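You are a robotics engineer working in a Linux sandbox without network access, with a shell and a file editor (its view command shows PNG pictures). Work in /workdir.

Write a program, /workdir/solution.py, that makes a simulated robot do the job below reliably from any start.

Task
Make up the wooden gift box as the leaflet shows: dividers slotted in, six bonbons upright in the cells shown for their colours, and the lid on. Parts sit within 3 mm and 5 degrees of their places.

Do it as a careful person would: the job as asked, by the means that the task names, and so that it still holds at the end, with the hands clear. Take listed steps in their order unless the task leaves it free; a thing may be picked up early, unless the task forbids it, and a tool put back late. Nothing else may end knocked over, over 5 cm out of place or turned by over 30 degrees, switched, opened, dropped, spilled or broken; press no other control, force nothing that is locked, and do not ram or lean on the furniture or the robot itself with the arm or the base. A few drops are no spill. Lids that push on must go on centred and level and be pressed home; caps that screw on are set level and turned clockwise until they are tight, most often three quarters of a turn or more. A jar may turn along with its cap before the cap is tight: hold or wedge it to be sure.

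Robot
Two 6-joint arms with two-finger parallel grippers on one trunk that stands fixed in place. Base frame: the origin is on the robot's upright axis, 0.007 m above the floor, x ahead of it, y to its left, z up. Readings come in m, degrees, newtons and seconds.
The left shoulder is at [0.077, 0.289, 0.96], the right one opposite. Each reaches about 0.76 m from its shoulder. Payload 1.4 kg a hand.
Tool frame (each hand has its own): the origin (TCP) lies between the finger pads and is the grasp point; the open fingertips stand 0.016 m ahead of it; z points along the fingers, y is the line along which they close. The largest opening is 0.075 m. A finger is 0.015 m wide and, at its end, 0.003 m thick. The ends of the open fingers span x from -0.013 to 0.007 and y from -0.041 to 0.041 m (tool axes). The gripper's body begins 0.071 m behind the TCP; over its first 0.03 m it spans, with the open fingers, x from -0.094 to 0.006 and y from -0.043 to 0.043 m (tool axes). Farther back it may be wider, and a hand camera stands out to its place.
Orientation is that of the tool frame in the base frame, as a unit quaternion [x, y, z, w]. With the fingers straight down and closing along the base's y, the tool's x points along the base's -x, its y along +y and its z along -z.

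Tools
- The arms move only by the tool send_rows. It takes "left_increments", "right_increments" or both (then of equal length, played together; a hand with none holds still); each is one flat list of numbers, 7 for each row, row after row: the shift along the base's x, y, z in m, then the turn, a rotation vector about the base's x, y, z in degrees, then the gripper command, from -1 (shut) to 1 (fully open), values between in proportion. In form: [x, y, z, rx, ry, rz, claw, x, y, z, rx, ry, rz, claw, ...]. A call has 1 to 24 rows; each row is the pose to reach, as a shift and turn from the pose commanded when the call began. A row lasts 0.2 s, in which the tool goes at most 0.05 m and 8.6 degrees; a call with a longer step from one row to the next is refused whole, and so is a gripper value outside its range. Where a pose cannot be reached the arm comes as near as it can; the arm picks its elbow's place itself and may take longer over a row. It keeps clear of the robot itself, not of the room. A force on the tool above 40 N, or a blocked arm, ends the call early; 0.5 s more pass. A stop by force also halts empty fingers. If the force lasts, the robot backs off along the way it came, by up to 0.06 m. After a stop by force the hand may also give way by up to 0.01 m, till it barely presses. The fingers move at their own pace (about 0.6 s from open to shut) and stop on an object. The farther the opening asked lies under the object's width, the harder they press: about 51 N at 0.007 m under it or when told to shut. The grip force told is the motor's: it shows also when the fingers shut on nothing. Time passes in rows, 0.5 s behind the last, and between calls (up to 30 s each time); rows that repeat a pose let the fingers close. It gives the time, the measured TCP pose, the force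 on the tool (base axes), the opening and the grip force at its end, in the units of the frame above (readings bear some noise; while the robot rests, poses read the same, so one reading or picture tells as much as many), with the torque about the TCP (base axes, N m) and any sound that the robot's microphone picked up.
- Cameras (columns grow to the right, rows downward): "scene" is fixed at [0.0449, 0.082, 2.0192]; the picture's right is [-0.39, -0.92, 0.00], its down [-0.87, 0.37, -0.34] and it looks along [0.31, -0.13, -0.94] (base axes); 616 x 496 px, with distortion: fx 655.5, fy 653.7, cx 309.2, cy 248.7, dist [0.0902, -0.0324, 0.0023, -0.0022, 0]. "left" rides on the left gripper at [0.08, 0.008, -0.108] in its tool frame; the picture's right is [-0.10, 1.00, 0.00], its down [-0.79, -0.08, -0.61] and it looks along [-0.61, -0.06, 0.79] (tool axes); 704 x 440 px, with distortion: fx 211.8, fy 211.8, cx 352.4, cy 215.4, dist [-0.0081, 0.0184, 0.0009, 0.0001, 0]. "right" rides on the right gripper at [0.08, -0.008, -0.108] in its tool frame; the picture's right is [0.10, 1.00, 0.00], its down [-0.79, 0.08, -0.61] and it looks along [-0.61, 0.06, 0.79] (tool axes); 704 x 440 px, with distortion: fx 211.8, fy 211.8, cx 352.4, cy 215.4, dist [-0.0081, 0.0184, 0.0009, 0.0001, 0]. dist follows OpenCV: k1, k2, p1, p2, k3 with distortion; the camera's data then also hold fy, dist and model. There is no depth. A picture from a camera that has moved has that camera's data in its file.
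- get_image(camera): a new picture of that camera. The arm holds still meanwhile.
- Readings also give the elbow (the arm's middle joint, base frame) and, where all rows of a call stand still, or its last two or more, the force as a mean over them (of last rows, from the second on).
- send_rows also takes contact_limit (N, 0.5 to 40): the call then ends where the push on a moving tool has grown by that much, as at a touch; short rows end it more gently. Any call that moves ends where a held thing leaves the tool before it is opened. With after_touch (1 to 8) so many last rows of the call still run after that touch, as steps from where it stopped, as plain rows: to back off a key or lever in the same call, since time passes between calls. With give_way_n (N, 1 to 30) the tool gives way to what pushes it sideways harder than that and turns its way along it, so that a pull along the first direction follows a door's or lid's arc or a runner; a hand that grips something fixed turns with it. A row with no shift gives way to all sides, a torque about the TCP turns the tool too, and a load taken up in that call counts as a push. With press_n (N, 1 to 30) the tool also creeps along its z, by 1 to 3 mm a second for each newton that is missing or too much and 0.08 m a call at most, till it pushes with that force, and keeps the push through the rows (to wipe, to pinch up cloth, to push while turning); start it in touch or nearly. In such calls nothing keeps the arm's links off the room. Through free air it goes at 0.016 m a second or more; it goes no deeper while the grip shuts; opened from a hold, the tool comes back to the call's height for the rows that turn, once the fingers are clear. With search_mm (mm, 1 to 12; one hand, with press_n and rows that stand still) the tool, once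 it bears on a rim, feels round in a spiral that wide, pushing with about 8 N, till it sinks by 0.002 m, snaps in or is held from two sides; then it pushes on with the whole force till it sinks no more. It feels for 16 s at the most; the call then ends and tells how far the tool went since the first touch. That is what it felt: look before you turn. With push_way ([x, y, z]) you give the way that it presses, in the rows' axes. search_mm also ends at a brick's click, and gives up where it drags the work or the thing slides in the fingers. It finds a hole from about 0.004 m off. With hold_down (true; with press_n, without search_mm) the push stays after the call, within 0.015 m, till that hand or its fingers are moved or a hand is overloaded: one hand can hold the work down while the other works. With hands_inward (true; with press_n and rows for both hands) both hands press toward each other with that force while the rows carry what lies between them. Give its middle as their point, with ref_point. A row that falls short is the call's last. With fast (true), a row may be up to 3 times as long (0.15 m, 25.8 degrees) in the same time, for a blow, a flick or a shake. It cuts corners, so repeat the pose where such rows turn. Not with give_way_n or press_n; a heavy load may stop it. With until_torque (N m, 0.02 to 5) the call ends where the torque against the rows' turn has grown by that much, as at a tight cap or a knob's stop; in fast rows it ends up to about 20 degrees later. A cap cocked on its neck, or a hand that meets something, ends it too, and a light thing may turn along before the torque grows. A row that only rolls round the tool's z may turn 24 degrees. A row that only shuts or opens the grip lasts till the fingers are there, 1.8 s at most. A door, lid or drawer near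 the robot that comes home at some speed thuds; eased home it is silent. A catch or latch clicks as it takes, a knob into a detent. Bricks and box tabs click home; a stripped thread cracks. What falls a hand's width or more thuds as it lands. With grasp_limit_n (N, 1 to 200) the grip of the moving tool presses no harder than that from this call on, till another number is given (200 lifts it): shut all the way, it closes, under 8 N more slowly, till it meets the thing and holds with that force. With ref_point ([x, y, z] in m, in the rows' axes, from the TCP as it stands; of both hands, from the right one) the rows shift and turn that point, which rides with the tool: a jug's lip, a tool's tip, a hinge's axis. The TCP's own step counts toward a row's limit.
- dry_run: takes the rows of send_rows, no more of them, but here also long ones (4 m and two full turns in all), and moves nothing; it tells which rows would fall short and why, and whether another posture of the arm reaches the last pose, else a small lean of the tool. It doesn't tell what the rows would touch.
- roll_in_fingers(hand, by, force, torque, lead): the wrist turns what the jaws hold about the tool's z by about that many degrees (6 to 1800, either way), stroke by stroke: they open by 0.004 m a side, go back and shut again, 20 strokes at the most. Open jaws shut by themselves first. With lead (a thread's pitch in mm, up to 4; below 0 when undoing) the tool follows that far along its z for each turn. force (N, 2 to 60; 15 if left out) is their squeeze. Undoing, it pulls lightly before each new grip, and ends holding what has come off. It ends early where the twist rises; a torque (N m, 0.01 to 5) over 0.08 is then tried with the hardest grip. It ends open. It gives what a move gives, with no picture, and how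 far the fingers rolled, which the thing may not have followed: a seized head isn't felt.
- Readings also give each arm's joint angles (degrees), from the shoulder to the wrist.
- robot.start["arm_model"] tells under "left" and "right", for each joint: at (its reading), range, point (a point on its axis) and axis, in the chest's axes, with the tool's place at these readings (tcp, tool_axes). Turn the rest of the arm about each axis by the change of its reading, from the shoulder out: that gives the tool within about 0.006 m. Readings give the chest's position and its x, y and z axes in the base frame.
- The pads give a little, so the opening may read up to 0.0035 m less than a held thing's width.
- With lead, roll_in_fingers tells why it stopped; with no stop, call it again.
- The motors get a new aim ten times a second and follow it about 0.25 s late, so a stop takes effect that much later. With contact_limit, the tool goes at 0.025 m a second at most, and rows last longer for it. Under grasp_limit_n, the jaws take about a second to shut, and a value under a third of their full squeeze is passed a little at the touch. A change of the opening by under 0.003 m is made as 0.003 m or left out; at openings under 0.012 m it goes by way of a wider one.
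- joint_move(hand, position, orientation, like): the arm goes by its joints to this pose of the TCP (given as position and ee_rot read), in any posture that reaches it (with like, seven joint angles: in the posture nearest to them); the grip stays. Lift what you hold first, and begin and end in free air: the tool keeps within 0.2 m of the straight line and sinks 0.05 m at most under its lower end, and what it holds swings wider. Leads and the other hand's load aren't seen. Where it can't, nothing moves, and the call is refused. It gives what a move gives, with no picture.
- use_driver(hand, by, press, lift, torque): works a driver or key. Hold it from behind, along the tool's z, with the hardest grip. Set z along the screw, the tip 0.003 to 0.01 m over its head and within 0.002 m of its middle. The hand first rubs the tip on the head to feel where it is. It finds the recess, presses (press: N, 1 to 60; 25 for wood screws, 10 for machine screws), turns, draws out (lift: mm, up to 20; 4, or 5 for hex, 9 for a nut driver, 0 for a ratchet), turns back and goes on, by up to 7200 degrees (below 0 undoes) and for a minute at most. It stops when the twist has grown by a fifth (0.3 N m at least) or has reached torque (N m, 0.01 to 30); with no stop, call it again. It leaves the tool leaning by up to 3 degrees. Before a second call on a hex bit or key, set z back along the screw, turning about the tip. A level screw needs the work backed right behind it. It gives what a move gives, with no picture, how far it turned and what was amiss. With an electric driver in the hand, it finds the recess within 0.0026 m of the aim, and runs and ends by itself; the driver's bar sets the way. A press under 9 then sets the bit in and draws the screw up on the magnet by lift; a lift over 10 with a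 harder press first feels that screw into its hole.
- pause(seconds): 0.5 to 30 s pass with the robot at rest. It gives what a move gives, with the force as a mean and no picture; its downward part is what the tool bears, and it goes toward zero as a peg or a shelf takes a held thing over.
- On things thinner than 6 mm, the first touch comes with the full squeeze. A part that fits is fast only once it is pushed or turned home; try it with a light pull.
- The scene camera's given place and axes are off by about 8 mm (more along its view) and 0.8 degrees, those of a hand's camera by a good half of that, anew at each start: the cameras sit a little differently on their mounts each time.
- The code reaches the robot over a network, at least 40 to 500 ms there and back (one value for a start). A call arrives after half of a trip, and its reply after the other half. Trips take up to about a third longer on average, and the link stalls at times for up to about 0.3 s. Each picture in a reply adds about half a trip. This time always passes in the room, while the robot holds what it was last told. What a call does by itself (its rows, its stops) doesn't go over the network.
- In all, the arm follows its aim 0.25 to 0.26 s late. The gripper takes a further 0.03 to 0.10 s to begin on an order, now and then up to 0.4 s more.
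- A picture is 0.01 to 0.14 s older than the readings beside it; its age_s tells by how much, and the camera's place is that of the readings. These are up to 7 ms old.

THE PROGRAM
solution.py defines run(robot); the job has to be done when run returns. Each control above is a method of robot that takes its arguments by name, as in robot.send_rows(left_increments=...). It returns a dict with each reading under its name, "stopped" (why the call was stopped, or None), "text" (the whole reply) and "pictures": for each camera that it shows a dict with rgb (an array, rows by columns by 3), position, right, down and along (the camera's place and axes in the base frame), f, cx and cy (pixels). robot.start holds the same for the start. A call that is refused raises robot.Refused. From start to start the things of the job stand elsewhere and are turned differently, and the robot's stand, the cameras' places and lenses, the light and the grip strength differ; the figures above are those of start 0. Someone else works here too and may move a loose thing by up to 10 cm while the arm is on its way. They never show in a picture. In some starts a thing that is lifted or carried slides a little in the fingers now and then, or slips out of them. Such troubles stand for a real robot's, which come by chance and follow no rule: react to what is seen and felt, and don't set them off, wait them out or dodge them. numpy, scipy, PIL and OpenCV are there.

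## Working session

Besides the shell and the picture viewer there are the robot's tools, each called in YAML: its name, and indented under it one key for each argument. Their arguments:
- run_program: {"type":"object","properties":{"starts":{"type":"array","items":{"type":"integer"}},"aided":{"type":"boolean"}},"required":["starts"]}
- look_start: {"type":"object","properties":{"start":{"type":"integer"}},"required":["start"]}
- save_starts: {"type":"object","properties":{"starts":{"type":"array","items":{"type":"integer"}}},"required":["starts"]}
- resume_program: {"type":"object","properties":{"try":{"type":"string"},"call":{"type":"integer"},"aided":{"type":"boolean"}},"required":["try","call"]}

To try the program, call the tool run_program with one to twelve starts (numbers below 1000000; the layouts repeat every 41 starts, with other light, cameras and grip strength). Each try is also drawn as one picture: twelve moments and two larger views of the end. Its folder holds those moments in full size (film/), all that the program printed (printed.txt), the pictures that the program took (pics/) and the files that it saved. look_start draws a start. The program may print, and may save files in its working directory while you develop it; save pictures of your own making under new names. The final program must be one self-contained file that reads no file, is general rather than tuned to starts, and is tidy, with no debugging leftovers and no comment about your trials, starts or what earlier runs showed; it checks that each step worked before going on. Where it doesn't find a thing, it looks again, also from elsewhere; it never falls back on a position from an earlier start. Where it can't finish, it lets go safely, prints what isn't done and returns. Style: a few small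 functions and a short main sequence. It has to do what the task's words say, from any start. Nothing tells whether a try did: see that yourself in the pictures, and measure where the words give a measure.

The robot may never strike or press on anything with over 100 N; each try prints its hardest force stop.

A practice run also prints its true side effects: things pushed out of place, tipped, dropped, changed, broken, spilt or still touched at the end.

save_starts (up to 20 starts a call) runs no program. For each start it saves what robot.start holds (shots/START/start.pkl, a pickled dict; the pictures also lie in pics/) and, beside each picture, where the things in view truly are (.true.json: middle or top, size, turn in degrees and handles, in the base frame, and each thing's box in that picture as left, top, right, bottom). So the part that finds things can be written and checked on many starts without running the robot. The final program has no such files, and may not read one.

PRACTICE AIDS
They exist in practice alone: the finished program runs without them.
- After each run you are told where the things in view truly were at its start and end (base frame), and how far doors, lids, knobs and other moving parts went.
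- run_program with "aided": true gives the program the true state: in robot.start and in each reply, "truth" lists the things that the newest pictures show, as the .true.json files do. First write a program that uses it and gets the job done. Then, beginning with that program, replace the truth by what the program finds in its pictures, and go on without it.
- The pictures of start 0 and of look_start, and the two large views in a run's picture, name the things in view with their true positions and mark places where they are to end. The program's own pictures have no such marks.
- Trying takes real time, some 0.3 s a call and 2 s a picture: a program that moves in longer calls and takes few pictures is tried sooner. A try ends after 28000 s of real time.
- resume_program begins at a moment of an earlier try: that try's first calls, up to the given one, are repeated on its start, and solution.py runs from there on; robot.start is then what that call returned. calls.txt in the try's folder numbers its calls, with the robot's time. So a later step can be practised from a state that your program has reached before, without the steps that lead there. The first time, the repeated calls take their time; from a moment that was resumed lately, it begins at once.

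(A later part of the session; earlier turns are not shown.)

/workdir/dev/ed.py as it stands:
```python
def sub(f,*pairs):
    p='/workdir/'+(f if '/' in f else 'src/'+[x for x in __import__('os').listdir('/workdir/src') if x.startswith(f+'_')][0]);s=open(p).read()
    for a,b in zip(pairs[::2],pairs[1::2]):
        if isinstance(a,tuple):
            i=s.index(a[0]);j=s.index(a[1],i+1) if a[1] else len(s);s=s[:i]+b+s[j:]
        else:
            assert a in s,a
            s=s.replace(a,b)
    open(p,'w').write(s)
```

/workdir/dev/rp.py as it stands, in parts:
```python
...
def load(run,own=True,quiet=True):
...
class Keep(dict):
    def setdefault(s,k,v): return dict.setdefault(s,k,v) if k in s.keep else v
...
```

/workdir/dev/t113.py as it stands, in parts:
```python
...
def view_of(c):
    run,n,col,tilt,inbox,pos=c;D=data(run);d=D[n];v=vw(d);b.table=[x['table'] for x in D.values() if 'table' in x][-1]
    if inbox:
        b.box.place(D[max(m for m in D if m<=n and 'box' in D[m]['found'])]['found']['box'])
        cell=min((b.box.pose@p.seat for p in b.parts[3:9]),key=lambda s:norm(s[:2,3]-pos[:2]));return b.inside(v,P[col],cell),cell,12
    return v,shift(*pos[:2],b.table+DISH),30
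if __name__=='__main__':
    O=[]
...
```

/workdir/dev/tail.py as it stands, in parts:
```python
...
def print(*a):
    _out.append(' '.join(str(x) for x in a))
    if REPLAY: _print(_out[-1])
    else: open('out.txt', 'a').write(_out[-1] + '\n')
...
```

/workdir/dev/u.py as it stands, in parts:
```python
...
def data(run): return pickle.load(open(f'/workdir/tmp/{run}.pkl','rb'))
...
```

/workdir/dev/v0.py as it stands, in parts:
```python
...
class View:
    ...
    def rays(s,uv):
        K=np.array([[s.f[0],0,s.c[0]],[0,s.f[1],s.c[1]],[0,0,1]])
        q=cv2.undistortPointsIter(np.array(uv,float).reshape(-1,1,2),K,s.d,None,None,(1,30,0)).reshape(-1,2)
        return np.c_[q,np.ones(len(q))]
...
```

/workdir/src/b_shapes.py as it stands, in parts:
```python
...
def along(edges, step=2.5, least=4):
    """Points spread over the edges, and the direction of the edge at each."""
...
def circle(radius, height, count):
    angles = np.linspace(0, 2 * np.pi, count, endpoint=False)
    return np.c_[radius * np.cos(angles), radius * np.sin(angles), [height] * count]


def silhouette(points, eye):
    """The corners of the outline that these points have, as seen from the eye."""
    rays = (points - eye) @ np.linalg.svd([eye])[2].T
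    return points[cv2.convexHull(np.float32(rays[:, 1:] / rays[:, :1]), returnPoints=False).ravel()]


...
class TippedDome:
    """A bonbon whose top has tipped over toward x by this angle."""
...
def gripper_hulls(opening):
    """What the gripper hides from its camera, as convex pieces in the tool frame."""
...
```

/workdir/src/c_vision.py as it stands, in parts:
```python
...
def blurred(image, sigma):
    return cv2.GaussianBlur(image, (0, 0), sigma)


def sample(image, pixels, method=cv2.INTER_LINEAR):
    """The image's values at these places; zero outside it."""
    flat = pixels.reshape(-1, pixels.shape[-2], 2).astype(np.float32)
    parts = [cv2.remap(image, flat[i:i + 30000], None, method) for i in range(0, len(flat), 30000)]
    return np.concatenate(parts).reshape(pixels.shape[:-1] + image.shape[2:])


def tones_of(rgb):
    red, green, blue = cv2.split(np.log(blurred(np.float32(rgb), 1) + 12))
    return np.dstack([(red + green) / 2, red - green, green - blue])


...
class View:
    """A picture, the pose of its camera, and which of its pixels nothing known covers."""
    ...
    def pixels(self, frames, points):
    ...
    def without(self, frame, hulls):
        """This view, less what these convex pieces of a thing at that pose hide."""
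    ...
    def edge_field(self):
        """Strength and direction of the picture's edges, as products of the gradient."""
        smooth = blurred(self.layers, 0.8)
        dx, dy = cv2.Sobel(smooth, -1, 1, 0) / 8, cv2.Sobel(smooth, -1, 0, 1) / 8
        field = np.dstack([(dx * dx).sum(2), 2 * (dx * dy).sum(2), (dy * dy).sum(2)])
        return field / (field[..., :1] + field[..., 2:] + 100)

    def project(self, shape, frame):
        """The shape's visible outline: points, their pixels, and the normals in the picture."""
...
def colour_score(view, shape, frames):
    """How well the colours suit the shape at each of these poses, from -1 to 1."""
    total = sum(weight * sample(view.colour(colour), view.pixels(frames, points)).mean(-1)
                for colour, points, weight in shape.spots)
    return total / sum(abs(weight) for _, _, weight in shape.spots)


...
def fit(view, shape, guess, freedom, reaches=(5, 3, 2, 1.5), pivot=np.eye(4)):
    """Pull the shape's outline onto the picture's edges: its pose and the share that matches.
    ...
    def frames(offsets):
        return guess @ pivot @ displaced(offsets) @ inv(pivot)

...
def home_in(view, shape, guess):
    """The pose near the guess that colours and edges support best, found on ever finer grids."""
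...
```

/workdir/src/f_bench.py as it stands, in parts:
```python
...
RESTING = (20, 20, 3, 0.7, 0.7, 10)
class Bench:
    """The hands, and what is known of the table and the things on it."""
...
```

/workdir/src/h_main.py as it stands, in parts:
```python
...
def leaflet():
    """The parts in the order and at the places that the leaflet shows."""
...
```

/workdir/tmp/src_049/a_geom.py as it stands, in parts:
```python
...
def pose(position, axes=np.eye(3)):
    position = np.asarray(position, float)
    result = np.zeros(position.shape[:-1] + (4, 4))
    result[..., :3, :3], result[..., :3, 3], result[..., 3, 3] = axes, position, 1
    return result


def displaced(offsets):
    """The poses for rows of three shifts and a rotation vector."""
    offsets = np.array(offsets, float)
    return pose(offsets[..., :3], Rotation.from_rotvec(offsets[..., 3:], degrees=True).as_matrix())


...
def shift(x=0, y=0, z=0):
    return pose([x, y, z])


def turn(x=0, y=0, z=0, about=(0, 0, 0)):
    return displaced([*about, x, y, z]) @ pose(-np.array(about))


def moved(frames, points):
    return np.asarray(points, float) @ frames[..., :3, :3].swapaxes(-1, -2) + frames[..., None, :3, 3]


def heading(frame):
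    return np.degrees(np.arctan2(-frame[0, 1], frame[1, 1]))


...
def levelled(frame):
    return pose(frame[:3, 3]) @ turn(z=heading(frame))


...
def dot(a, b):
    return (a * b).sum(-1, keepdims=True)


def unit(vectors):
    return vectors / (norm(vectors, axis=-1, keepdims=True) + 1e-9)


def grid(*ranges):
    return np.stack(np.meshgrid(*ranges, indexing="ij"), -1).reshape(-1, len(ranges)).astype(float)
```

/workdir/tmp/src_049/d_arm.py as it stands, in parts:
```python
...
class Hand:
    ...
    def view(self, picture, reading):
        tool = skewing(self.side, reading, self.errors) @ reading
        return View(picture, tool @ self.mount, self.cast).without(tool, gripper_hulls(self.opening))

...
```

View /workdir/tmp/a.png

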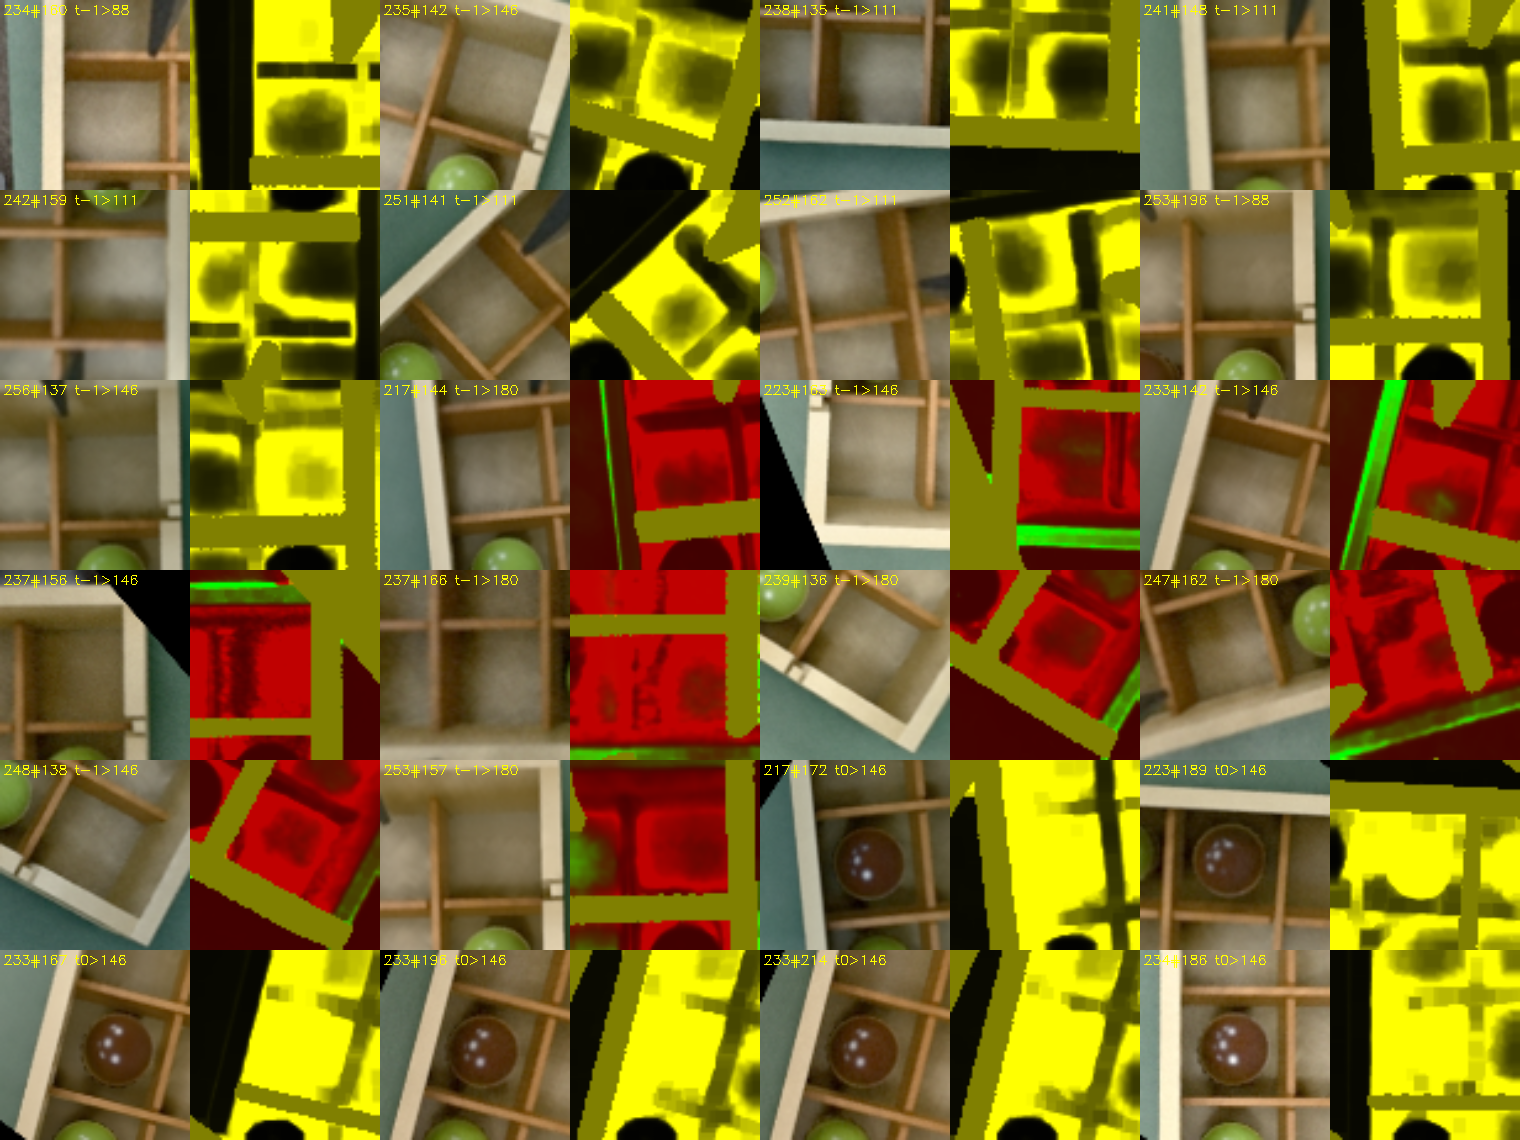

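```bash
cd /workdir/dev && cat > t117.py <<'E'
from t113 import *
W=eval(os.environ.get('W','(.4,.04,.7,0)'))
def field_of(view):
    if W[1]:
        t=np.log(blurred(view.rgb,.8)+12);r,g,b_=cv2.split(t);t=np.dstack([(r+g)/2,2.5*(r-g),1.2*(g-b_)])
        dx,dy=cv2.Sobel(t,-1,1,0)/8,cv2.Sobel(t,-1,0,1)/8;f=np.dstack([(dx*dx).sum(2),2*(dx*dy).sum(2),(dy*dy).sum(2)]);f=f/(f[...,:1]+f[...,2:]+W[1]**2)
    else: f=view.edge_field
    return blurred(f*view.clear[...,None],W[2])
def search(view,field,s,guess,offsets):
    points,_,normals=view.project(s,guess);nx,ny=normals.T;frames=pose(offsets)@guess
    e=(sample(field,view.pixels(frames,points))*np.c_[nx*nx-W[3]*ny*ny,nx*ny*(1+W[3]),ny*ny-W[3]*nx*nx]).sum(2).mean(1);c=colour_score(view,s,frames);i=(e+W[0]*c).argmax()
    return e[i]+W[0]*c[i],e[i],s,frames[i]
def lies(view,colour,near,rad):
    field=field_of(view);o=[];near=pose(near[:3,3])
    if rad>10:
        fr=pose(grid(range(-rad,rad,3),range(-rad,rad,3),[0]))@near;near=fr[np.max([colour_score(view,TippedDome(colour,t),fr@turn(z=a)) for t in (0,88,180) for a in range(0,360,45)],0).argmax()]
    offs=grid(np.arange(-7.2,7.3,1.2),np.arange(-7.2,7.3,1.2),[0])
    for s in [TippedDome(colour,t) for t in (0,88,111,146,180)]:
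        R=[(0,0,s,near)]
        for a in range(0,s.symmetry,12):
            with suppress(Trouble): R.append(search(view,field,s,near@turn(z=a),offs))
        r=max(R,key=lambda x:x[0])
        with suppress(Trouble): r=search(view,field,s,r[3],grid([-.6,0,.6],[-.6,0,.6],[-4,-2,0,2,4]))
        o.append(r)
    return o
if __name__=='__main__':
    H={};sc=[];conf={}
    for c in sorted(C,key=lambda c:(c[3],c[2],c[0],c[1])):
        v,near,rad=view_of(c)
        if c[3]<0 and any('bonbon' in t['name'] and norm(np.array(t['centre'][:2])*1e3-c[5][:2])<30 for t in data(c[0])[c[1]]['truth']): continue
        o=lies(v,c[2],near,8 if c[4] else 30);q,e,s,fr=max(o,key=lambda x:x[0])
        sc.append((c[3]<0,q))
        if c[3]>=0: conf.setdefault('%s%d%s'%('br'*(c[2]=='brown'),c[3]+(c[3]==110),'B'*c[4]),[]).append('usxhd'[(0,88,111,146,180).index(s.tilt)])
        if 50<c[3]<170: H.setdefault(c[0][-3:]+c[2][:2]+'B'*c[4],[]).append(int(heading(fr)))
    print(W,' '.join(k+':'+''.join(v) for k,v in conf.items()),'empty',np.sort([q*100 for e,q in sc if e])[-3:].astype(int),'full',np.sort([q*100 for e,q in sc if not e])[:8].astype(int))
    if os.environ.get('H'): print(H)
E
export OMP_NUM_THREADS=1; time (for w in "(.4,0,.7,0)" "(.4,.04,.7,0)" "(.4,.04,.7,1)" "(.4,.07,.7,1)"; do echo $w; done | xargs -P2 -I{} env W={} timeout 270 python3 t117.py)
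```

```text
(0.4, 0.04, 0.7, 0) br0B:uuuuuuuuuuuuuuuuuuuuuuuuuuuuuu br0:u 0B:uuuuuuuuuu 0:uuuuuuuuuu br34B:dh 48B:u br88B:uuusss br88:xssssssx 88:sssssuuuu 88B:ssuuuusuus 111B:ssssxxss 111:ssssx 146B:ddhh br180B:uxxu br180:dddd 180B:hhdh empty [71 73 73] full [78 84 85 86 88 89 93 93]
(0.4, 0, 0.7, 0) br0B:uduuuuuuuussuusssuuuuuussussus br0:u 0B:uuuuuuuuuu 0:uuuuuuuuuu br34B:dd 48B:u br88B:ssssxx br88:ssssssss 88:sssssuuuu 88B:ssuuuusuuu 111B:ssssxxxs 111:ssxss 146B:ddhh br180B:uxus br180:hhhh 180B:hhhh empty [47 50 51] full [42 47 50 50 50 51 51 52]
(0.4, 0.04, 0.7, 1) br0B:uuuuuuuuuuuuuuuuuuuuuuuuuuuuuu br0:u 0B:uuuuuuuuuu 0:uuuuuuuuuu br34B:dh 48B:u br88B:ssssss br88:xssssssx 88:sxssssuuu 88B:ssuuuusuus 111B:ssssxxss 111:ssxsx 146B:ddhh br180B:uxxu br180:dddd 180B:hddh empty [57 57 63] full [57 72 74 75 75 77 77 78]
(0.4, 0.07, 0.7, 1) br0B:uuuuuuuuuuuuuuuuuuuuuuuuuuuuuu br0:u 0B:uuuuuuuuuu 0:uuuuuuuuuu br34B:hh 48B:u br88B:ssssss br88:xsssssss 88:sssssuuuu 88B:ssuuuusuus 111B:ssssxxss 111:ssxsx 146B:ddhh br180B:uxhu br180:dddd 180B:hhdh empty [49 52 52] full [53 67 69 69 70 73 73 74]
real	1m16.979s
user	2m30.712s
sys	0m1.779s
```

```bash
cd /workdir/dev && python3 - <<'E'
from ed import sub
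sub('dev/t117.py','def field_of','''V=eval(os.environ.get('VV','(1,.5,.5,-1)'))
class TippedDome(TippedDome):
    def __init__(s,colour,tilt):
        super().__init__(colour,tilt);s.points[:36]+=s.body[:3,2]*(V[3]+1)
        xy=grid(*[np.arange(-10,11,2.5)]*2);xy=xy[norm(xy,axis=1)<11];top=s.body[:3,3]+np.c_[xy,np.sqrt(13**2-dot(xy,xy))];h=moved(inv(s.body),top)[:,2]
        dome,cup=top[h>V[3]+1],top[h<V[3]-1];n=len(top)
        s.spots=[(colour,dome,len(dome)),(colour,cup,len(cup)*(1 if colour=='brown' else -V[0])),('cup',cup,len(cup)*V[1]*(colour!='brown')),(colour,circle(19,14,16),-V[2]*n)]
        s.spots=[x for x in s.spots if x[2]]
def field_of''')
E
export OMP_NUM_THREADS=1; (for w in "(.4,.07,.7,1) (1,.5,.5,-1)" "(.9,.07,.7,1) (1,.5,.5,-1)" "(.9,.07,.7,1) (1,.5,.5,-2.2)" "(.9,.07,.7,1) (.5,.3,.3,-2.2)"; do echo "$w"; done | xargs -P2 -L1 sh -c 'echo $1 $(W=$0 VV=$1 timeout 270 python3 t117.py)')
```

```text
(1,.5,.5,-1) (0.9, 0.07, 0.7, 1) br0B:uduuuuuuuuuuuuuuuuuuuuuuuuuuuu br0:h 0B:uuuuuuuuuu 0:uuuuuuuuuu br34B:hh 48B:u br88B:huxhhx br88:xsxhsssx 88:hdsssuuuu 88B:ssuuuuhsus 111B:ssssxxss 111:ssssx 146B:ddhh br180B:hhhh br180:hhhh 180B:hhhh empty [103 105 107] full [ 86 94 96 101 102 105 105 107]
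(1,.5,.5,-1) (0.4, 0.07, 0.7, 1) br0B:uuuuuuuuuuuuuuuuuuuuuuuuuuuuuu br0:u 0B:uuuuuuuuuu 0:uuuuuuuuuu br34B:hh 48B:u br88B:hsssss br88:xsssssss 88:hdsssuuuu 88B:ssuuuuhuus 111B:ssssxdss 111:ssssx 146B:hdhh br180B:hhxh br180:ddhh 180B:hhhh empty [70 70 72] full [62 68 70 73 75 79 80 80]
(.5,.3,.3,-2.2) (0.9, 0.07, 0.7, 1) br0B:uuuuuuuuuuuuuuuuuuuuuuuuuuuuuu br0:h 0B:uuuuuuuuuu 0:uuuuuuuuuu br34B:hx 48B:u br88B:hxxhhs br88:ssshsssx 88:sdsssssss 88B:ssssssssss 111B:xxxxxxxx 111:xxxxx 146B:hdhh br180B:hhhh br180:hhhh 180B:dddh empty [ 96 97 100] full [ 90 98 100 103 105 109 112 112]
(1,.5,.5,-2.2) (0.9, 0.07, 0.7, 1) br0B:uuuuuuuuuuuuuuuuuuuuuuuuuuuuuu br0:h 0B:uuuuuuuuuu 0:uuuuuuuuuu br34B:hx 48B:u br88B:huxhhs br88:ssshsssx 88:sssssssss 88B:sssssshsss 111B:xxxxxxxx 111:xxxxx 146B:hdhh br180B:hhdh br180:hhhh 180B:hhdh empty [100 102 105] full [ 92 97 103 104 108 108 108 109]
```

```bash
cd /workdir/dev && export OMP_NUM_THREADS=1; (for w in "(.4,.07,.7,1) (.5,.3,.3,-2.2)" "(.4,.07,.7,1) (.5,.3,.3,-2.9)" "(.4,.07,.7,1) (0,.5,.3,-2.5)" "(.25,.07,.7,1) (.3,.3,.3,-2.5)"; do echo "$w"; done | xargs -P2 -L1 sh -c 'echo $1 $(W=$0 VV=$1 timeout 270 python3 t117.py) | sed "s/uuuuuuuuuu/U/g"')
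```

```text
(.5,.3,.3,-2.9) (0.4, 0.07, 0.7, 1) br0B:UUU br0:u 0B:U 0:U br34B:hh 48B:u br88B:sssshs br88:xsssssss 88:sssssssss 88B:sssssshsss 111B:xxxxxxxx 111:xxxxx 146B:dddh br180B:hhhh br180:dhhh 180B:hhdh empty [65 68 70] full [59 74 80 82 85 88 89 89]
(.5,.3,.3,-2.2) (0.4, 0.07, 0.7, 1) br0B:UUU br0:u 0B:U 0:U br34B:hh 48B:u br88B:hsssss br88:ssssssss 88:sssssssss 88B:sssssshsss 111B:xxxxxxxx 111:xxxxx 146B:hddh br180B:hhhx br180:dhhh 180B:hddh empty [66 67 68] full [59 73 80 81 82 83 84 85]
(0,.5,.3,-2.5) (0.4, 0.07, 0.7, 1) br0B:UUU br0:u 0B:U 0:U br34B:xh 48B:u br88B:xxsshs br88:ssssssss 88:sssssssss 88B:ssssssssss 111B:xxxxxxxx 111:xxxxx 146B:hdhh br180B:hhhx br180:hhhh 180B:hddh empty [49 51 54] full [54 72 79 81 81 82 83 83]
(.3,.3,.3,-2.5) (0.25, 0.07, 0.7, 1) br0B:UUU br0:u 0B:U 0:U br34B:xh 48B:u br88B:sssshs br88:ssssssss 88:shsssssss 88B:sssssshsss 111B:xxxxxxxx 111:xxxxx 146B:hddh br180B:hhhx br180:dddd 180B:hhdh empty [55 56 57] full [49 59 71 73 75 77 77 77]
```

```bash
cd /workdir/dev && python3 - <<'E'
from ed import sub
sub('b',('class TippedDome','def box_shape'),'''class TippedDome:
    """A bonbon whose top has tipped over toward x by this angle."""

    symmetry = 360

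    def __init__(self, colour, tilt):
        profile = [(14.3, -2.5), (13.8, -12)]
        profile += [(13.6 * np.cos(a), 0.9 + 10.4 * np.sin(a)) for a in np.linspace(0, 1.5, 10)]
        points = np.vstack([circle(radius, height, 36) for radius, height in profile])
        self.body = grounded(turn(y=tilt), points)
        self.colour, self.tilt, self.points = colour, tilt, moved(self.body, points)

    def spots_from(self, eye):
        across = np.vstack([circle(radius, np.sqrt(13 ** 2 - radius ** 2), 2 * radius) for radius in (2, 5, 8, 10)])
        face, around = (self.body[:3, 3] + spots @ facing_axes(eye) for spots in (across, circle(19, 0, 16)))
        height = moved(inv(self.body), face)[:, 2]
        dome, cup = face[height > -1.5], face[height < -3.5]
        paper = ("brown", cup, len(cup)) if self.colour == "brown" else ("cup", cup, len(cup) / 2)
        return [spot for spot in ((self.colour, dome, len(dome)), paper, (self.colour, around, -15)) if spot[2]]

    def outline(self, eye):
        corners = silhouette(self.points, eye)
        points, ways = along(list(zip(corners, np.roll(corners, 1, 0))), least=1)
        rim = self.points[:0 if self.colour == "brown" else 36]
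        outward = unit(rim - self.body[:3, 3])
        shown = dot(outward, unit(eye - rim))[:, 0] > 0.2
        return np.vstack([points, rim[shown]]), np.vstack([ways, np.cross(outward, self.body[:3, 2])[shown]])

    def hulls(self, eye):
        return [self.points]


''','''    rays = (points - eye) @ np.linalg.svd([eye])[2].T
    return points[cv2.convexHull(np.float32(rays[:, 1:] / rays[:, :1]), returnPoints=False).ravel()]
''','''    rays = (points - eye) @ facing_axes(eye).T
    return points[cv2.convexHull(np.float32(rays[:, :2] / rays[:, 2:]), returnPoints=False).ravel()]
''')
sub('a','''def wrapped(angle):''','''def grounded(frame, points):
    return shift(z=-moved(frame, points)[:, 2].min()) @ frame


def facing_axes(eye):
    """Two directions across the line of sight, and the one toward the eye."""
    return np.vstack([np.linalg.svd([eye])[2][1:], unit(eye)])


def wrapped(angle):''')
sub('c',('    @cached_property\n    def edge_field','    def project'),'''    def edge_field(self, blur):
        """Strength and direction of the picture's edges, the latter by twice its angle."""
        tones = tones_of(self.rgb, 0.8) * np.float32([1, 2.5, 1.2])
        dx, dy = cv2.Sobel(tones, -1, 1, 0), cv2.Sobel(tones, -1, 0, 1)
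        field = np.dstack([dot(dx, dx) - dot(dy, dy), 2 * dot(dx, dy)]) / (dot(dx, dx) + dot(dy, dy) + 0.3)
        return blurred(field * self.clear[..., None], blur)

''','''def tones_of(rgb):
    red, green, blue = cv2.split(np.log(blurred(np.float32(rgb), 1) + 12))''','''def tones_of(rgb, blur=1):
    red, green, blue = cv2.split(np.log(blurred(np.float32(rgb), blur) + 12))''',
('def colour_score','def colour_share'),'''def colour_score(view, spots, frames):
    """How well the colours suit a shape's spots at each of these poses, from -1 to 1."""
    total = sum(weight * sample(view.colour(colour), view.pixels(frames, points)).mean(-1)
                for colour, points, weight in spots)
    return total / sum(abs(weight) for _, _, weight in spots)


def edge_score(view, field, shape, frames):
    """How well the edges follow the shape's outline at each of these neighbouring poses."""
    points, _, normals = view.project(shape, frames[len(frames) // 2])
    x, y = normals.T
    return (sample(field, view.pixels(frames, points)) * np.c_[x * x - y * y, 2 * x * y]).sum(2).mean(1)


''',('def home_in','def patches'),'''def home_in(view, shape, guess):
    """The pose near the guess that colours and edges support best, found on ever finer grids."""
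    for step, count in ((6, 4), (2, 2)):
        eye = view.eye(guess)
        pixel = norm(eye) / view.picture["f"]
        across = np.arange(-count, count + 1) * step * min(pixel, 1.0)
        turns = np.arange(-2, 3) * step / 2 if shape.symmetry > 1 else [0]
        offsets = grid(across, across, np.array([-1, 0, 1]) * step * 0.008, [0], [0], turns)
        offsets[:, :3] = offsets[:, :3] * [1, 1, 0] + offsets[:, 2:3] * eye
        frames, field = guess @ displaced(offsets), view.edge_field(step / 2 / max(pixel, 1))
        guess = frames[(2 * edge_score(view, field, shape, frames) + colour_score(view, shape.spots, frames)).argmax()]
    return guess


def match_tipped(view, shapes, guesses, reach):
    """Which of these shapes of a bonbon is seen within reach of a guess: how clearly, the shape, its pose."""
    def best(shape, guess, reach, step, depths=(0,)):
        across, eye = np.arange(-reach, reach + 0.1, step), view.eye(guess)
        frames = guess @ pose(grid(across, across, depths) @ facing_axes(eye))
        try:
            scores = edge_score(view, field, shape, frames) + 0.4 * colour_score(view, shape.spots_from(eye), frames)
        except Trouble:
            return 0, shape, guess
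        return scores.max(), shape, frames[scores.argmax()]

    field = view.edge_field(0.7)
    rough = [max((best(shape, guess, reach, 1.2) for guess in guesses), key=itemgetter(0)) for shape in shapes]
    return max((best(shape, frame, 0.6, 0.6, range(-4, 5, 2)) for _, shape, frame in rough), key=itemgetter(0))


''',"colour_score(view, shape, frames[i:i + 4000])","colour_score(view, shape.spots, frames[i:i + 4000])")
sub('a',"from itertools import product\n","from itertools import product\nfrom operator import itemgetter\n")
E
cat > t118.py <<'E'
"""finds from far-off guesses, with the source in the given folder"""
import sys,glob,pickle,time
exec(''.join(open(f).read() for f in sorted(glob.glob(sys.argv[1]+'/*.py'))))
def vw(d): return View({**d['pic'],'rgb':cv2.imread(d['file'])[...,::-1].copy()},d['cam'],d['cast']).without(d['tool'],gripper_hulls(d['opening']))
class R: start=pickle.load(open('/workdir/shots/0/start.pkl','rb'))
rng=np.random.default_rng(0);P={p.name:p for p in leaflet()};b=Bench(R,leaflet());t0=time.time();P['box']=b.box;P['rack']=b.rack;S={}
for f in sorted(glob.glob('/workdir/tmp/04[459]_start*.pkl')):
    D=pickle.load(open(f,'rb'));first=min([n for n in D if D[n]['held']=='long divider'] or [0])
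    for n,d in D.items():
        for k,T in d['found'].items():
            if k not in P or 'divider' in k or k in d.get('in',{}) or d['held'] and d['held'] not in P or d['held']=='box' or k=='rack' and n>first: continue
            if k=='box' and d['held']!='lid' and n%12 or 'bonbon' in k and n%2: continue
            v=vw(d);F=d['tool']@d['grasp'];t=P[k]
            if d['held']: v=v.without(F,P[d['held']].shape.hulls(v.eye(F)))
            try: fr=fit(v,t.shape,home_in(v,t.shape,levelled(T)@displaced(rng.normal(size=6)*[6,6,3,0,0,3])),RESTING)[0];ok=norm((fr-T)[:3,3])<(5 if t.soft else 2)
            except Trouble: ok=False
            S.setdefault(k.split()[0]+'+lid'*(d['held']=='lid'),[]).append(ok)
print({k:'%d/%d'%(sum(v),len(v)) for k,v in S.items()},'%.0fs'%(time.time()-t0))
E
export OMP_NUM_THREADS=1; (timeout 500 python3 t118.py ../src > ../tmp/A.txt & timeout 500 python3 t118.py ../tmp/src_049 > ../tmp/B.txt; wait); cat ../tmp/A.txt ../tmp/B.txt
```

```text
{'rack': '59/61', 'box': '221/233', 'green': '35/35', 'brown': '38/38', 'pink': '34/34', 'orange': '37/38', 'white': '35/41', 'purple': '30/35', 'lid': '66/67', 'box+lid': '72/97'} 83s
{'rack': '54/61', 'box': '220/233', 'green': '35/35', 'brown': '38/38', 'pink': '34/34', 'orange': '37/38', 'white': '34/41', 'purple': '34/35', 'lid': '67/67', 'box+lid': '67/97'} 52s
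```

```bash
cd /workdir; wc -l src/*.py; cat src/a_geom.py src/b_shapes.py
```

```text
   96 src/a_geom.py
  211 src/b_shapes.py
  262 src/c_vision.py
  193 src/d_arm.py
   94 src/e_things.py
  175 src/f_bench.py
  528 src/g_steps.py
   33 src/h_main.py
 1592 total
"""Make up the bonbon gift box: dividers in, six bonbons in their cells, lid on.

Lengths are in mm, angles in degrees, and a pose is a 4 x 4 matrix. The arms' readings are too
rough for these fits, so each part is steered by the hand's camera: the outlines of the part, of
the box and of the fingers are fitted to its pictures.
"""
from collections import namedtuple
from contextlib import suppress
from copy import copy
from functools import cached_property, partial
from itertools import product
from operator import itemgetter

import cv2
import numpy as np
from numpy.linalg import inv, norm
from scipy.optimize import least_squares
from scipy.spatial.transform import Rotation


class Trouble(Exception):
    """A step did not go as planned, but may be tried again."""


class Impossible(Exception):
    """The job cannot be finished."""


# ------------------------------------------------------------------------------------- poses

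def pose(position, axes=np.eye(3)):
    position = np.asarray(position, float)
    result = np.zeros(position.shape[:-1] + (4, 4))
    result[..., :3, :3], result[..., :3, 3], result[..., 3, 3] = axes, position, 1
    return result


def displaced(offsets):
    """The poses for rows of three shifts and a rotation vector."""
    offsets = np.array(offsets, float)
    return pose(offsets[..., :3], Rotation.from_rotvec(offsets[..., 3:], degrees=True).as_matrix())


def offsets_of(frame):
    return np.r_[frame[:3, 3], Rotation.from_matrix(frame[:3, :3]).as_rotvec(degrees=True)]


def shift(x=0, y=0, z=0):
    return pose([x, y, z])


def turn(x=0, y=0, z=0, about=(0, 0, 0)):
    return displaced([*about, x, y, z]) @ pose(-np.array(about))


def moved(frames, points):
    return np.asarray(points, float) @ frames[..., :3, :3].swapaxes(-1, -2) + frames[..., None, :3, 3]


def heading(frame):
    return np.degrees(np.arctan2(-frame[0, 1], frame[1, 1]))


def lean(frame):
    return np.degrees(np.arccos(np.clip(frame[2, 2], -1, 1)))


def levelled(frame):
    return pose(frame[:3, 3]) @ turn(z=heading(frame))


def grounded(frame, points):
    return shift(z=-moved(frame, points)[:, 2].min()) @ frame


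def facing_axes(eye):
    """Two directions across the line of sight, and the one toward the eye."""
    return np.vstack([np.linalg.svd([eye])[2][1:], unit(eye)])


def wrapped(angle):
    return (angle + 180) % 360 - 180


def dot(a, b):
    return (a * b).sum(-1, keepdims=True)


def unit(vectors):
    return vectors / (norm(vectors, axis=-1, keepdims=True) + 1e-9)


def grid(*ranges):
    return np.stack(np.meshgrid(*ranges, indexing="ij"), -1).reshape(-1, len(ranges)).astype(float)


# ------------------------------------------------------------------------------------ shapes

# Brightness, red over green and green over blue (logarithms, less those of the green table
# top), each with its tolerance.
COLOURS = {
    "table": ((0.0, 0.0, 0.0), (0.8, 0.16, 0.15)),
    "wood": ((0.55, 0.40, 0.24), (1.0, 0.16, 0.34)),
    "slat": ((0.0, 0.68, 0.58), (0.9, 0.20, 0.60)),
    "ribbon": ((-0.1, 1.45, 0.25), (0.8, 0.50, 0.50)),
    "brown": ((-0.93, 0.78, 0.22), (0.9, 0.40, 0.52)),
    "cup": ((-0.65, 0.63, 0.2), (0.8, 0.33, 0.42)),
    "green": ((0.0, 0.02, 0.90), (0.9, 0.17, 0.52)),
    "orange": ((0.25, 0.73, 1.10), (0.85, 0.20, 0.55)),
    "pink": ((0.15, 0.78, -0.27), (0.9, 0.35, 0.22)),
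    "purple": ((-0.6, 0.88, -1.13), (1.0, 0.58, 0.68)),
    "white": ((0.5, 0.28, -0.06), (0.75, 0.12, 0.12)),
}
RIM, FLOOR = 40.0, 5.0              # heights in the box
CELL_X, CELL_Y = 44.4, 22.45        # middle of a corner cell
LONG, SHORT, SLAT = 67.5, 42.9, 18.0    # half lengths and height of the dividers
PLUG, LID_TOP = 6.5, 12.5           # heights on the lid
TIP = 16.0                          # from the tool's origin to the fingertips
RACK_TOP, DISH = 17.8, 3.0           # heights of the rack and of the dish's floor
RACK_SLOTS = [shift(x, 0, 12) @ turn(z=90) for x in (-40, 0, 40)]


def ring(x, y, z):
    corners = [(-x, -y, z), (x, -y, z), (x, y, z), (-x, y, z)]
    return [(corners[i - 1], corners[i]) for i in range(4)]


def cuboid(x, y, low, high):
    posts = [((a, b, low), (a, b, high)) for a in (-x, x) for b in (-y, y)]
    return ring(x, y, low) + ring(x, y, high) + posts


def along(edges, step=2.5, least=4):
    """Points spread over the edges, and the direction of the edge at each."""
    points, ways = [], []
    for start, end in np.array(edges, float):
        count = max(least, int(norm(end - start) / step))
        points.append(np.linspace(start, end, count + 2)[1:-1])
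        ways.append(np.tile((end - start) / norm(end - start), (count, 1)))
    return np.vstack(points), np.vstack(ways)


def dots(edges):
    return along(edges, step=16, least=3)[0]


class Solid:
    """A thing made of blocks: its edges, and the spots that show (+) or lack (-) a colour.

    Its frame lies in the middle of its underside, x along its length and z up.
    """

    def __init__(self, blocks, edges, spots, symmetry=180):
        self.blocks, self.edges = np.array(blocks, float), np.array(edges, float)
        self.spots, self.symmetry = spots, symmetry
        self.points, self.ways = along(edges)

    def hides(self, points, eye):
        """Which of the points lie behind this thing, as seen from the eye."""
        rays = (eye - points)[:, None] + 1e-9
        low = (self.blocks.min(1) + 0.1 - points[:, None]) / rays
        high = (self.blocks.max(1) - 0.1 - points[:, None]) / rays
        enters, leaves = np.minimum(low, high).max(2), np.maximum(low, high).min(2)
        return (np.maximum(enters, 0) < leaves).any(1)

    def outline(self, eye):
        shown = ~self.hides(self.points, eye)
        return self.points[shown], self.ways[shown]

    def hulls(self, eye):
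        return [grid(*block.T) for block in self.blocks]


def circle(radius, height, count):
    angles = np.linspace(0, 2 * np.pi, count, endpoint=False)
    return np.c_[radius * np.cos(angles), radius * np.sin(angles), [height] * count]


def silhouette(points, eye):
    """The corners of the outline that these points have, as seen from the eye."""
    rays = (points - eye) @ facing_axes(eye).T
    return points[cv2.convexHull(np.float32(rays[:, :2] / rays[:, 2:]), returnPoints=False).ravel()]


class Dome:
    """A bonbon: a flattened ball in a brown paper cup, which only a brown one is not told from."""

    symmetry = 1

    def __init__(self, colour):
        girth = 13.95 if colour in ("purple", "brown") else 14.1    # a dark one looks slimmer
        middle = 13.2 if colour == "brown" else 14.8
        profile = [(girth * np.cos(a), middle + 10.3 * np.sin(a)) for a in np.linspace(0, 1.5, 12)]
        profile += [(girth + 0.25, 8.1)] + [(13.4, -1.4)] * (colour == "brown")
        self.points = np.vstack([circle(radius, height, 48) for radius, height in profile])
        self.spots = [(colour, np.vstack([circle(11, 14, 12), circle(4, 14, 4)]), 1),
                      (colour, circle(22, 14, 12), -1)]

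    def outline(self, eye):
        corners = silhouette(self.points, eye)
        following = np.roll(corners, 1, 0)
        matt = (corners[:, 2] < 20) | (unit(eye)[2] > 0.75)     # seen from low down, its top gleams
        return (corners + following)[matt] / 2, unit(following - corners)[matt]

    def hulls(self, eye):
        return [np.vstack([self.points, circle(13.6, 0, 24)])]


class TippedDome:
    """A bonbon whose top has tipped over toward x by this angle."""

    symmetry = 360

    def __init__(self, colour, tilt):
        profile = [(14.3, -2.5), (13.8, -12)]
        profile += [(13.6 * np.cos(a), 0.9 + 10.4 * np.sin(a)) for a in np.linspace(0, 1.5, 10)]
        points = np.vstack([circle(radius, height, 36) for radius, height in profile])
        self.body = grounded(turn(y=tilt), points)
        self.colour, self.tilt, self.points = colour, tilt, moved(self.body, points)

    def spots_from(self, eye):
        across = np.vstack([circle(radius, np.sqrt(13 ** 2 - radius ** 2), 2 * radius) for radius in (2, 5, 8, 10)])
        face, around = (self.body[:3, 3] + spots @ facing_axes(eye) for spots in (across, circle(19, 0, 16)))
        height = moved(inv(self.body), face)[:, 2]
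        dome, cup = face[height > -1.5], face[height < -3.5]
        paper = ("brown", cup, len(cup)) if self.colour == "brown" else ("cup", cup, len(cup) / 2)
        return [spot for spot in ((self.colour, dome, len(dome)), paper, (self.colour, around, -15)) if spot[2]]

    def outline(self, eye):
        corners = silhouette(self.points, eye)
        points, ways = along(list(zip(corners, np.roll(corners, 1, 0))), least=1)
        rim = self.points[:0 if self.colour == "brown" else 36]
        outward = unit(rim - self.body[:3, 3])
        shown = dot(outward, unit(eye - rim))[:, 0] > 0.2
        return np.vstack([points, rim[shown]]), np.vstack([ways, np.cross(outward, self.body[:3, 2])[shown]])

    def hulls(self, eye):
        return [self.points]


def box_shape():
    walls = [[(-72, s * 43.4, 0), (72, s * 50.4, RIM)] for s in (-1, 1)]
    walls += [[(s * 64.8, -50.4, 0), (s * 72, 50.4, RIM)] for s in (-1, 1)]
    grooves = [((s * 64.8, y, RIM), (s * 72, y, RIM)) for s in (-1, 1) for y in (-3.7, 3.7)]
    spots = [("wood", dots(ring(68.4, 46.9, RIM)), 1),
             ("wood", dots(ring(78, 56, RIM) + ring(78, 56, 0)), -1),
             ("ribbon", grid([-8, 8], [-35, -20, 20, 35], [RIM]), -0.5)]
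    return Solid(walls + [[(-72, -50.4, 0), (72, 50.4, FLOOR)]],
                 cuboid(72, 50.4, 0.5, RIM) + ring(64.8, 43.4, RIM) + grooves, spots)


def lid_shape():
    blocks = [[(-72, -50.4, PLUG), (72, 50.4, LID_TOP)], [(-23.6, -6.6, LID_TOP), (23.6, 6.6, 28)]]
    ribbon = [((x, -50.4, LID_TOP), (x, 50.4, LID_TOP)) for x in (-17.9, 17.9)]
    spots = [("wood", grid([-66, -48, -30, 30, 48, 66], [-45, -22, 22, 45], [LID_TOP]), 1),
             ("ribbon", grid([-9, 9], [-45, -30, 30, 45], [LID_TOP]), 1),
             ("wood", dots(ring(80, 58, LID_TOP)), -1)]
    return Solid(blocks, cuboid(72, 50.4, PLUG, LID_TOP) + cuboid(23.6, 6.6, LID_TOP, 28) + ribbon,
                 spots)


def divider_shape(half):
    spots = [("slat", dots([((-half, 0, z), (half, 0, z)) for z in (12, 17)]), 1),
             ("slat", dots(ring(half + 10, 12, 12)), -1)]
    return Solid([[(-half, -1.5, 0), (half, 1.5, SLAT)]], cuboid(half, 1.5, 0, SLAT), spots)


def rack_shape(dividers):
    """The rack with these (shape, pose) dividers. Once it is touched they may lean in their slots."""
    blocks, edges = [[(-55, -25, 0), (55, 25, RACK_TOP)]], cuboid(55, 25, 0.3, RACK_TOP)
    edges += [moved(slot, [(-25, side, 5.8), (25, side, 5.8)])
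              for slot in RACK_SLOTS[:3 - len(dividers)] for side in (-1.9, 1.9)]
    spots = [("table", dots(ring(66, 36, 9)), 0.4), ("table", dots(ring(50, 20, RACK_TOP)), -0.7)]
    for shape, slot in dividers:
        blocks.append(moved(slot, shape.blocks[0]))
        edges += [moved(slot, edge) for edge in shape.edges[:4 if len(dividers) < 3 else None]]
    if dividers:
        spots[:0] = [("slat", np.vstack([moved(slot, shape.spots[i][1]) for shape, slot in dividers]), weight)
                     for i, weight in enumerate((1, -0.5))]
    return Solid(blocks, edges, spots, symmetry=360)


def finger_corners(opening, side):
    """The corners of a finger's outline in the tool frame: down its back, up its outer side."""
    corners = np.array([(-33.7, 0.9, -16.1), (-6.7, 0, TIP), (6, 0, TIP), (6, 2.7, TIP),
                        (6.2, 7.4, -11.3), (6.1, 15.7, -31.1)])
    return (corners + [0, opening / 2, 0]) * [1, side, 1]


def finger_edges(opening):
    chains = [finger_corners(opening, side)[::side] for side in (-1, 1)]
    return [edge for chain in chains for edge in zip(chain, chain[1:])]


def gripper_hulls(opening):
    """What the gripper hides from its camera, as convex pieces in the tool frame."""
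    hulls = [grid([-94, 6], [-52, 52], [-71, -88]), grid([-60, 6], [-60, 60], [-59, -71])]
    for side in (-1, 1):
        corners = finger_corners(max(opening, 0), side)
        root = np.array([(-68, 0, -60), (6, 0, -60), (6, 26, -48), (6, 27, -66)]) + [0, opening / 2, 0]
        hulls += [corners[:5], np.vstack([corners[[0, 2, 4, 5]], root * [1, side, 1]])]
    return hulls


BOX, LID = box_shape(), lid_shape()
```

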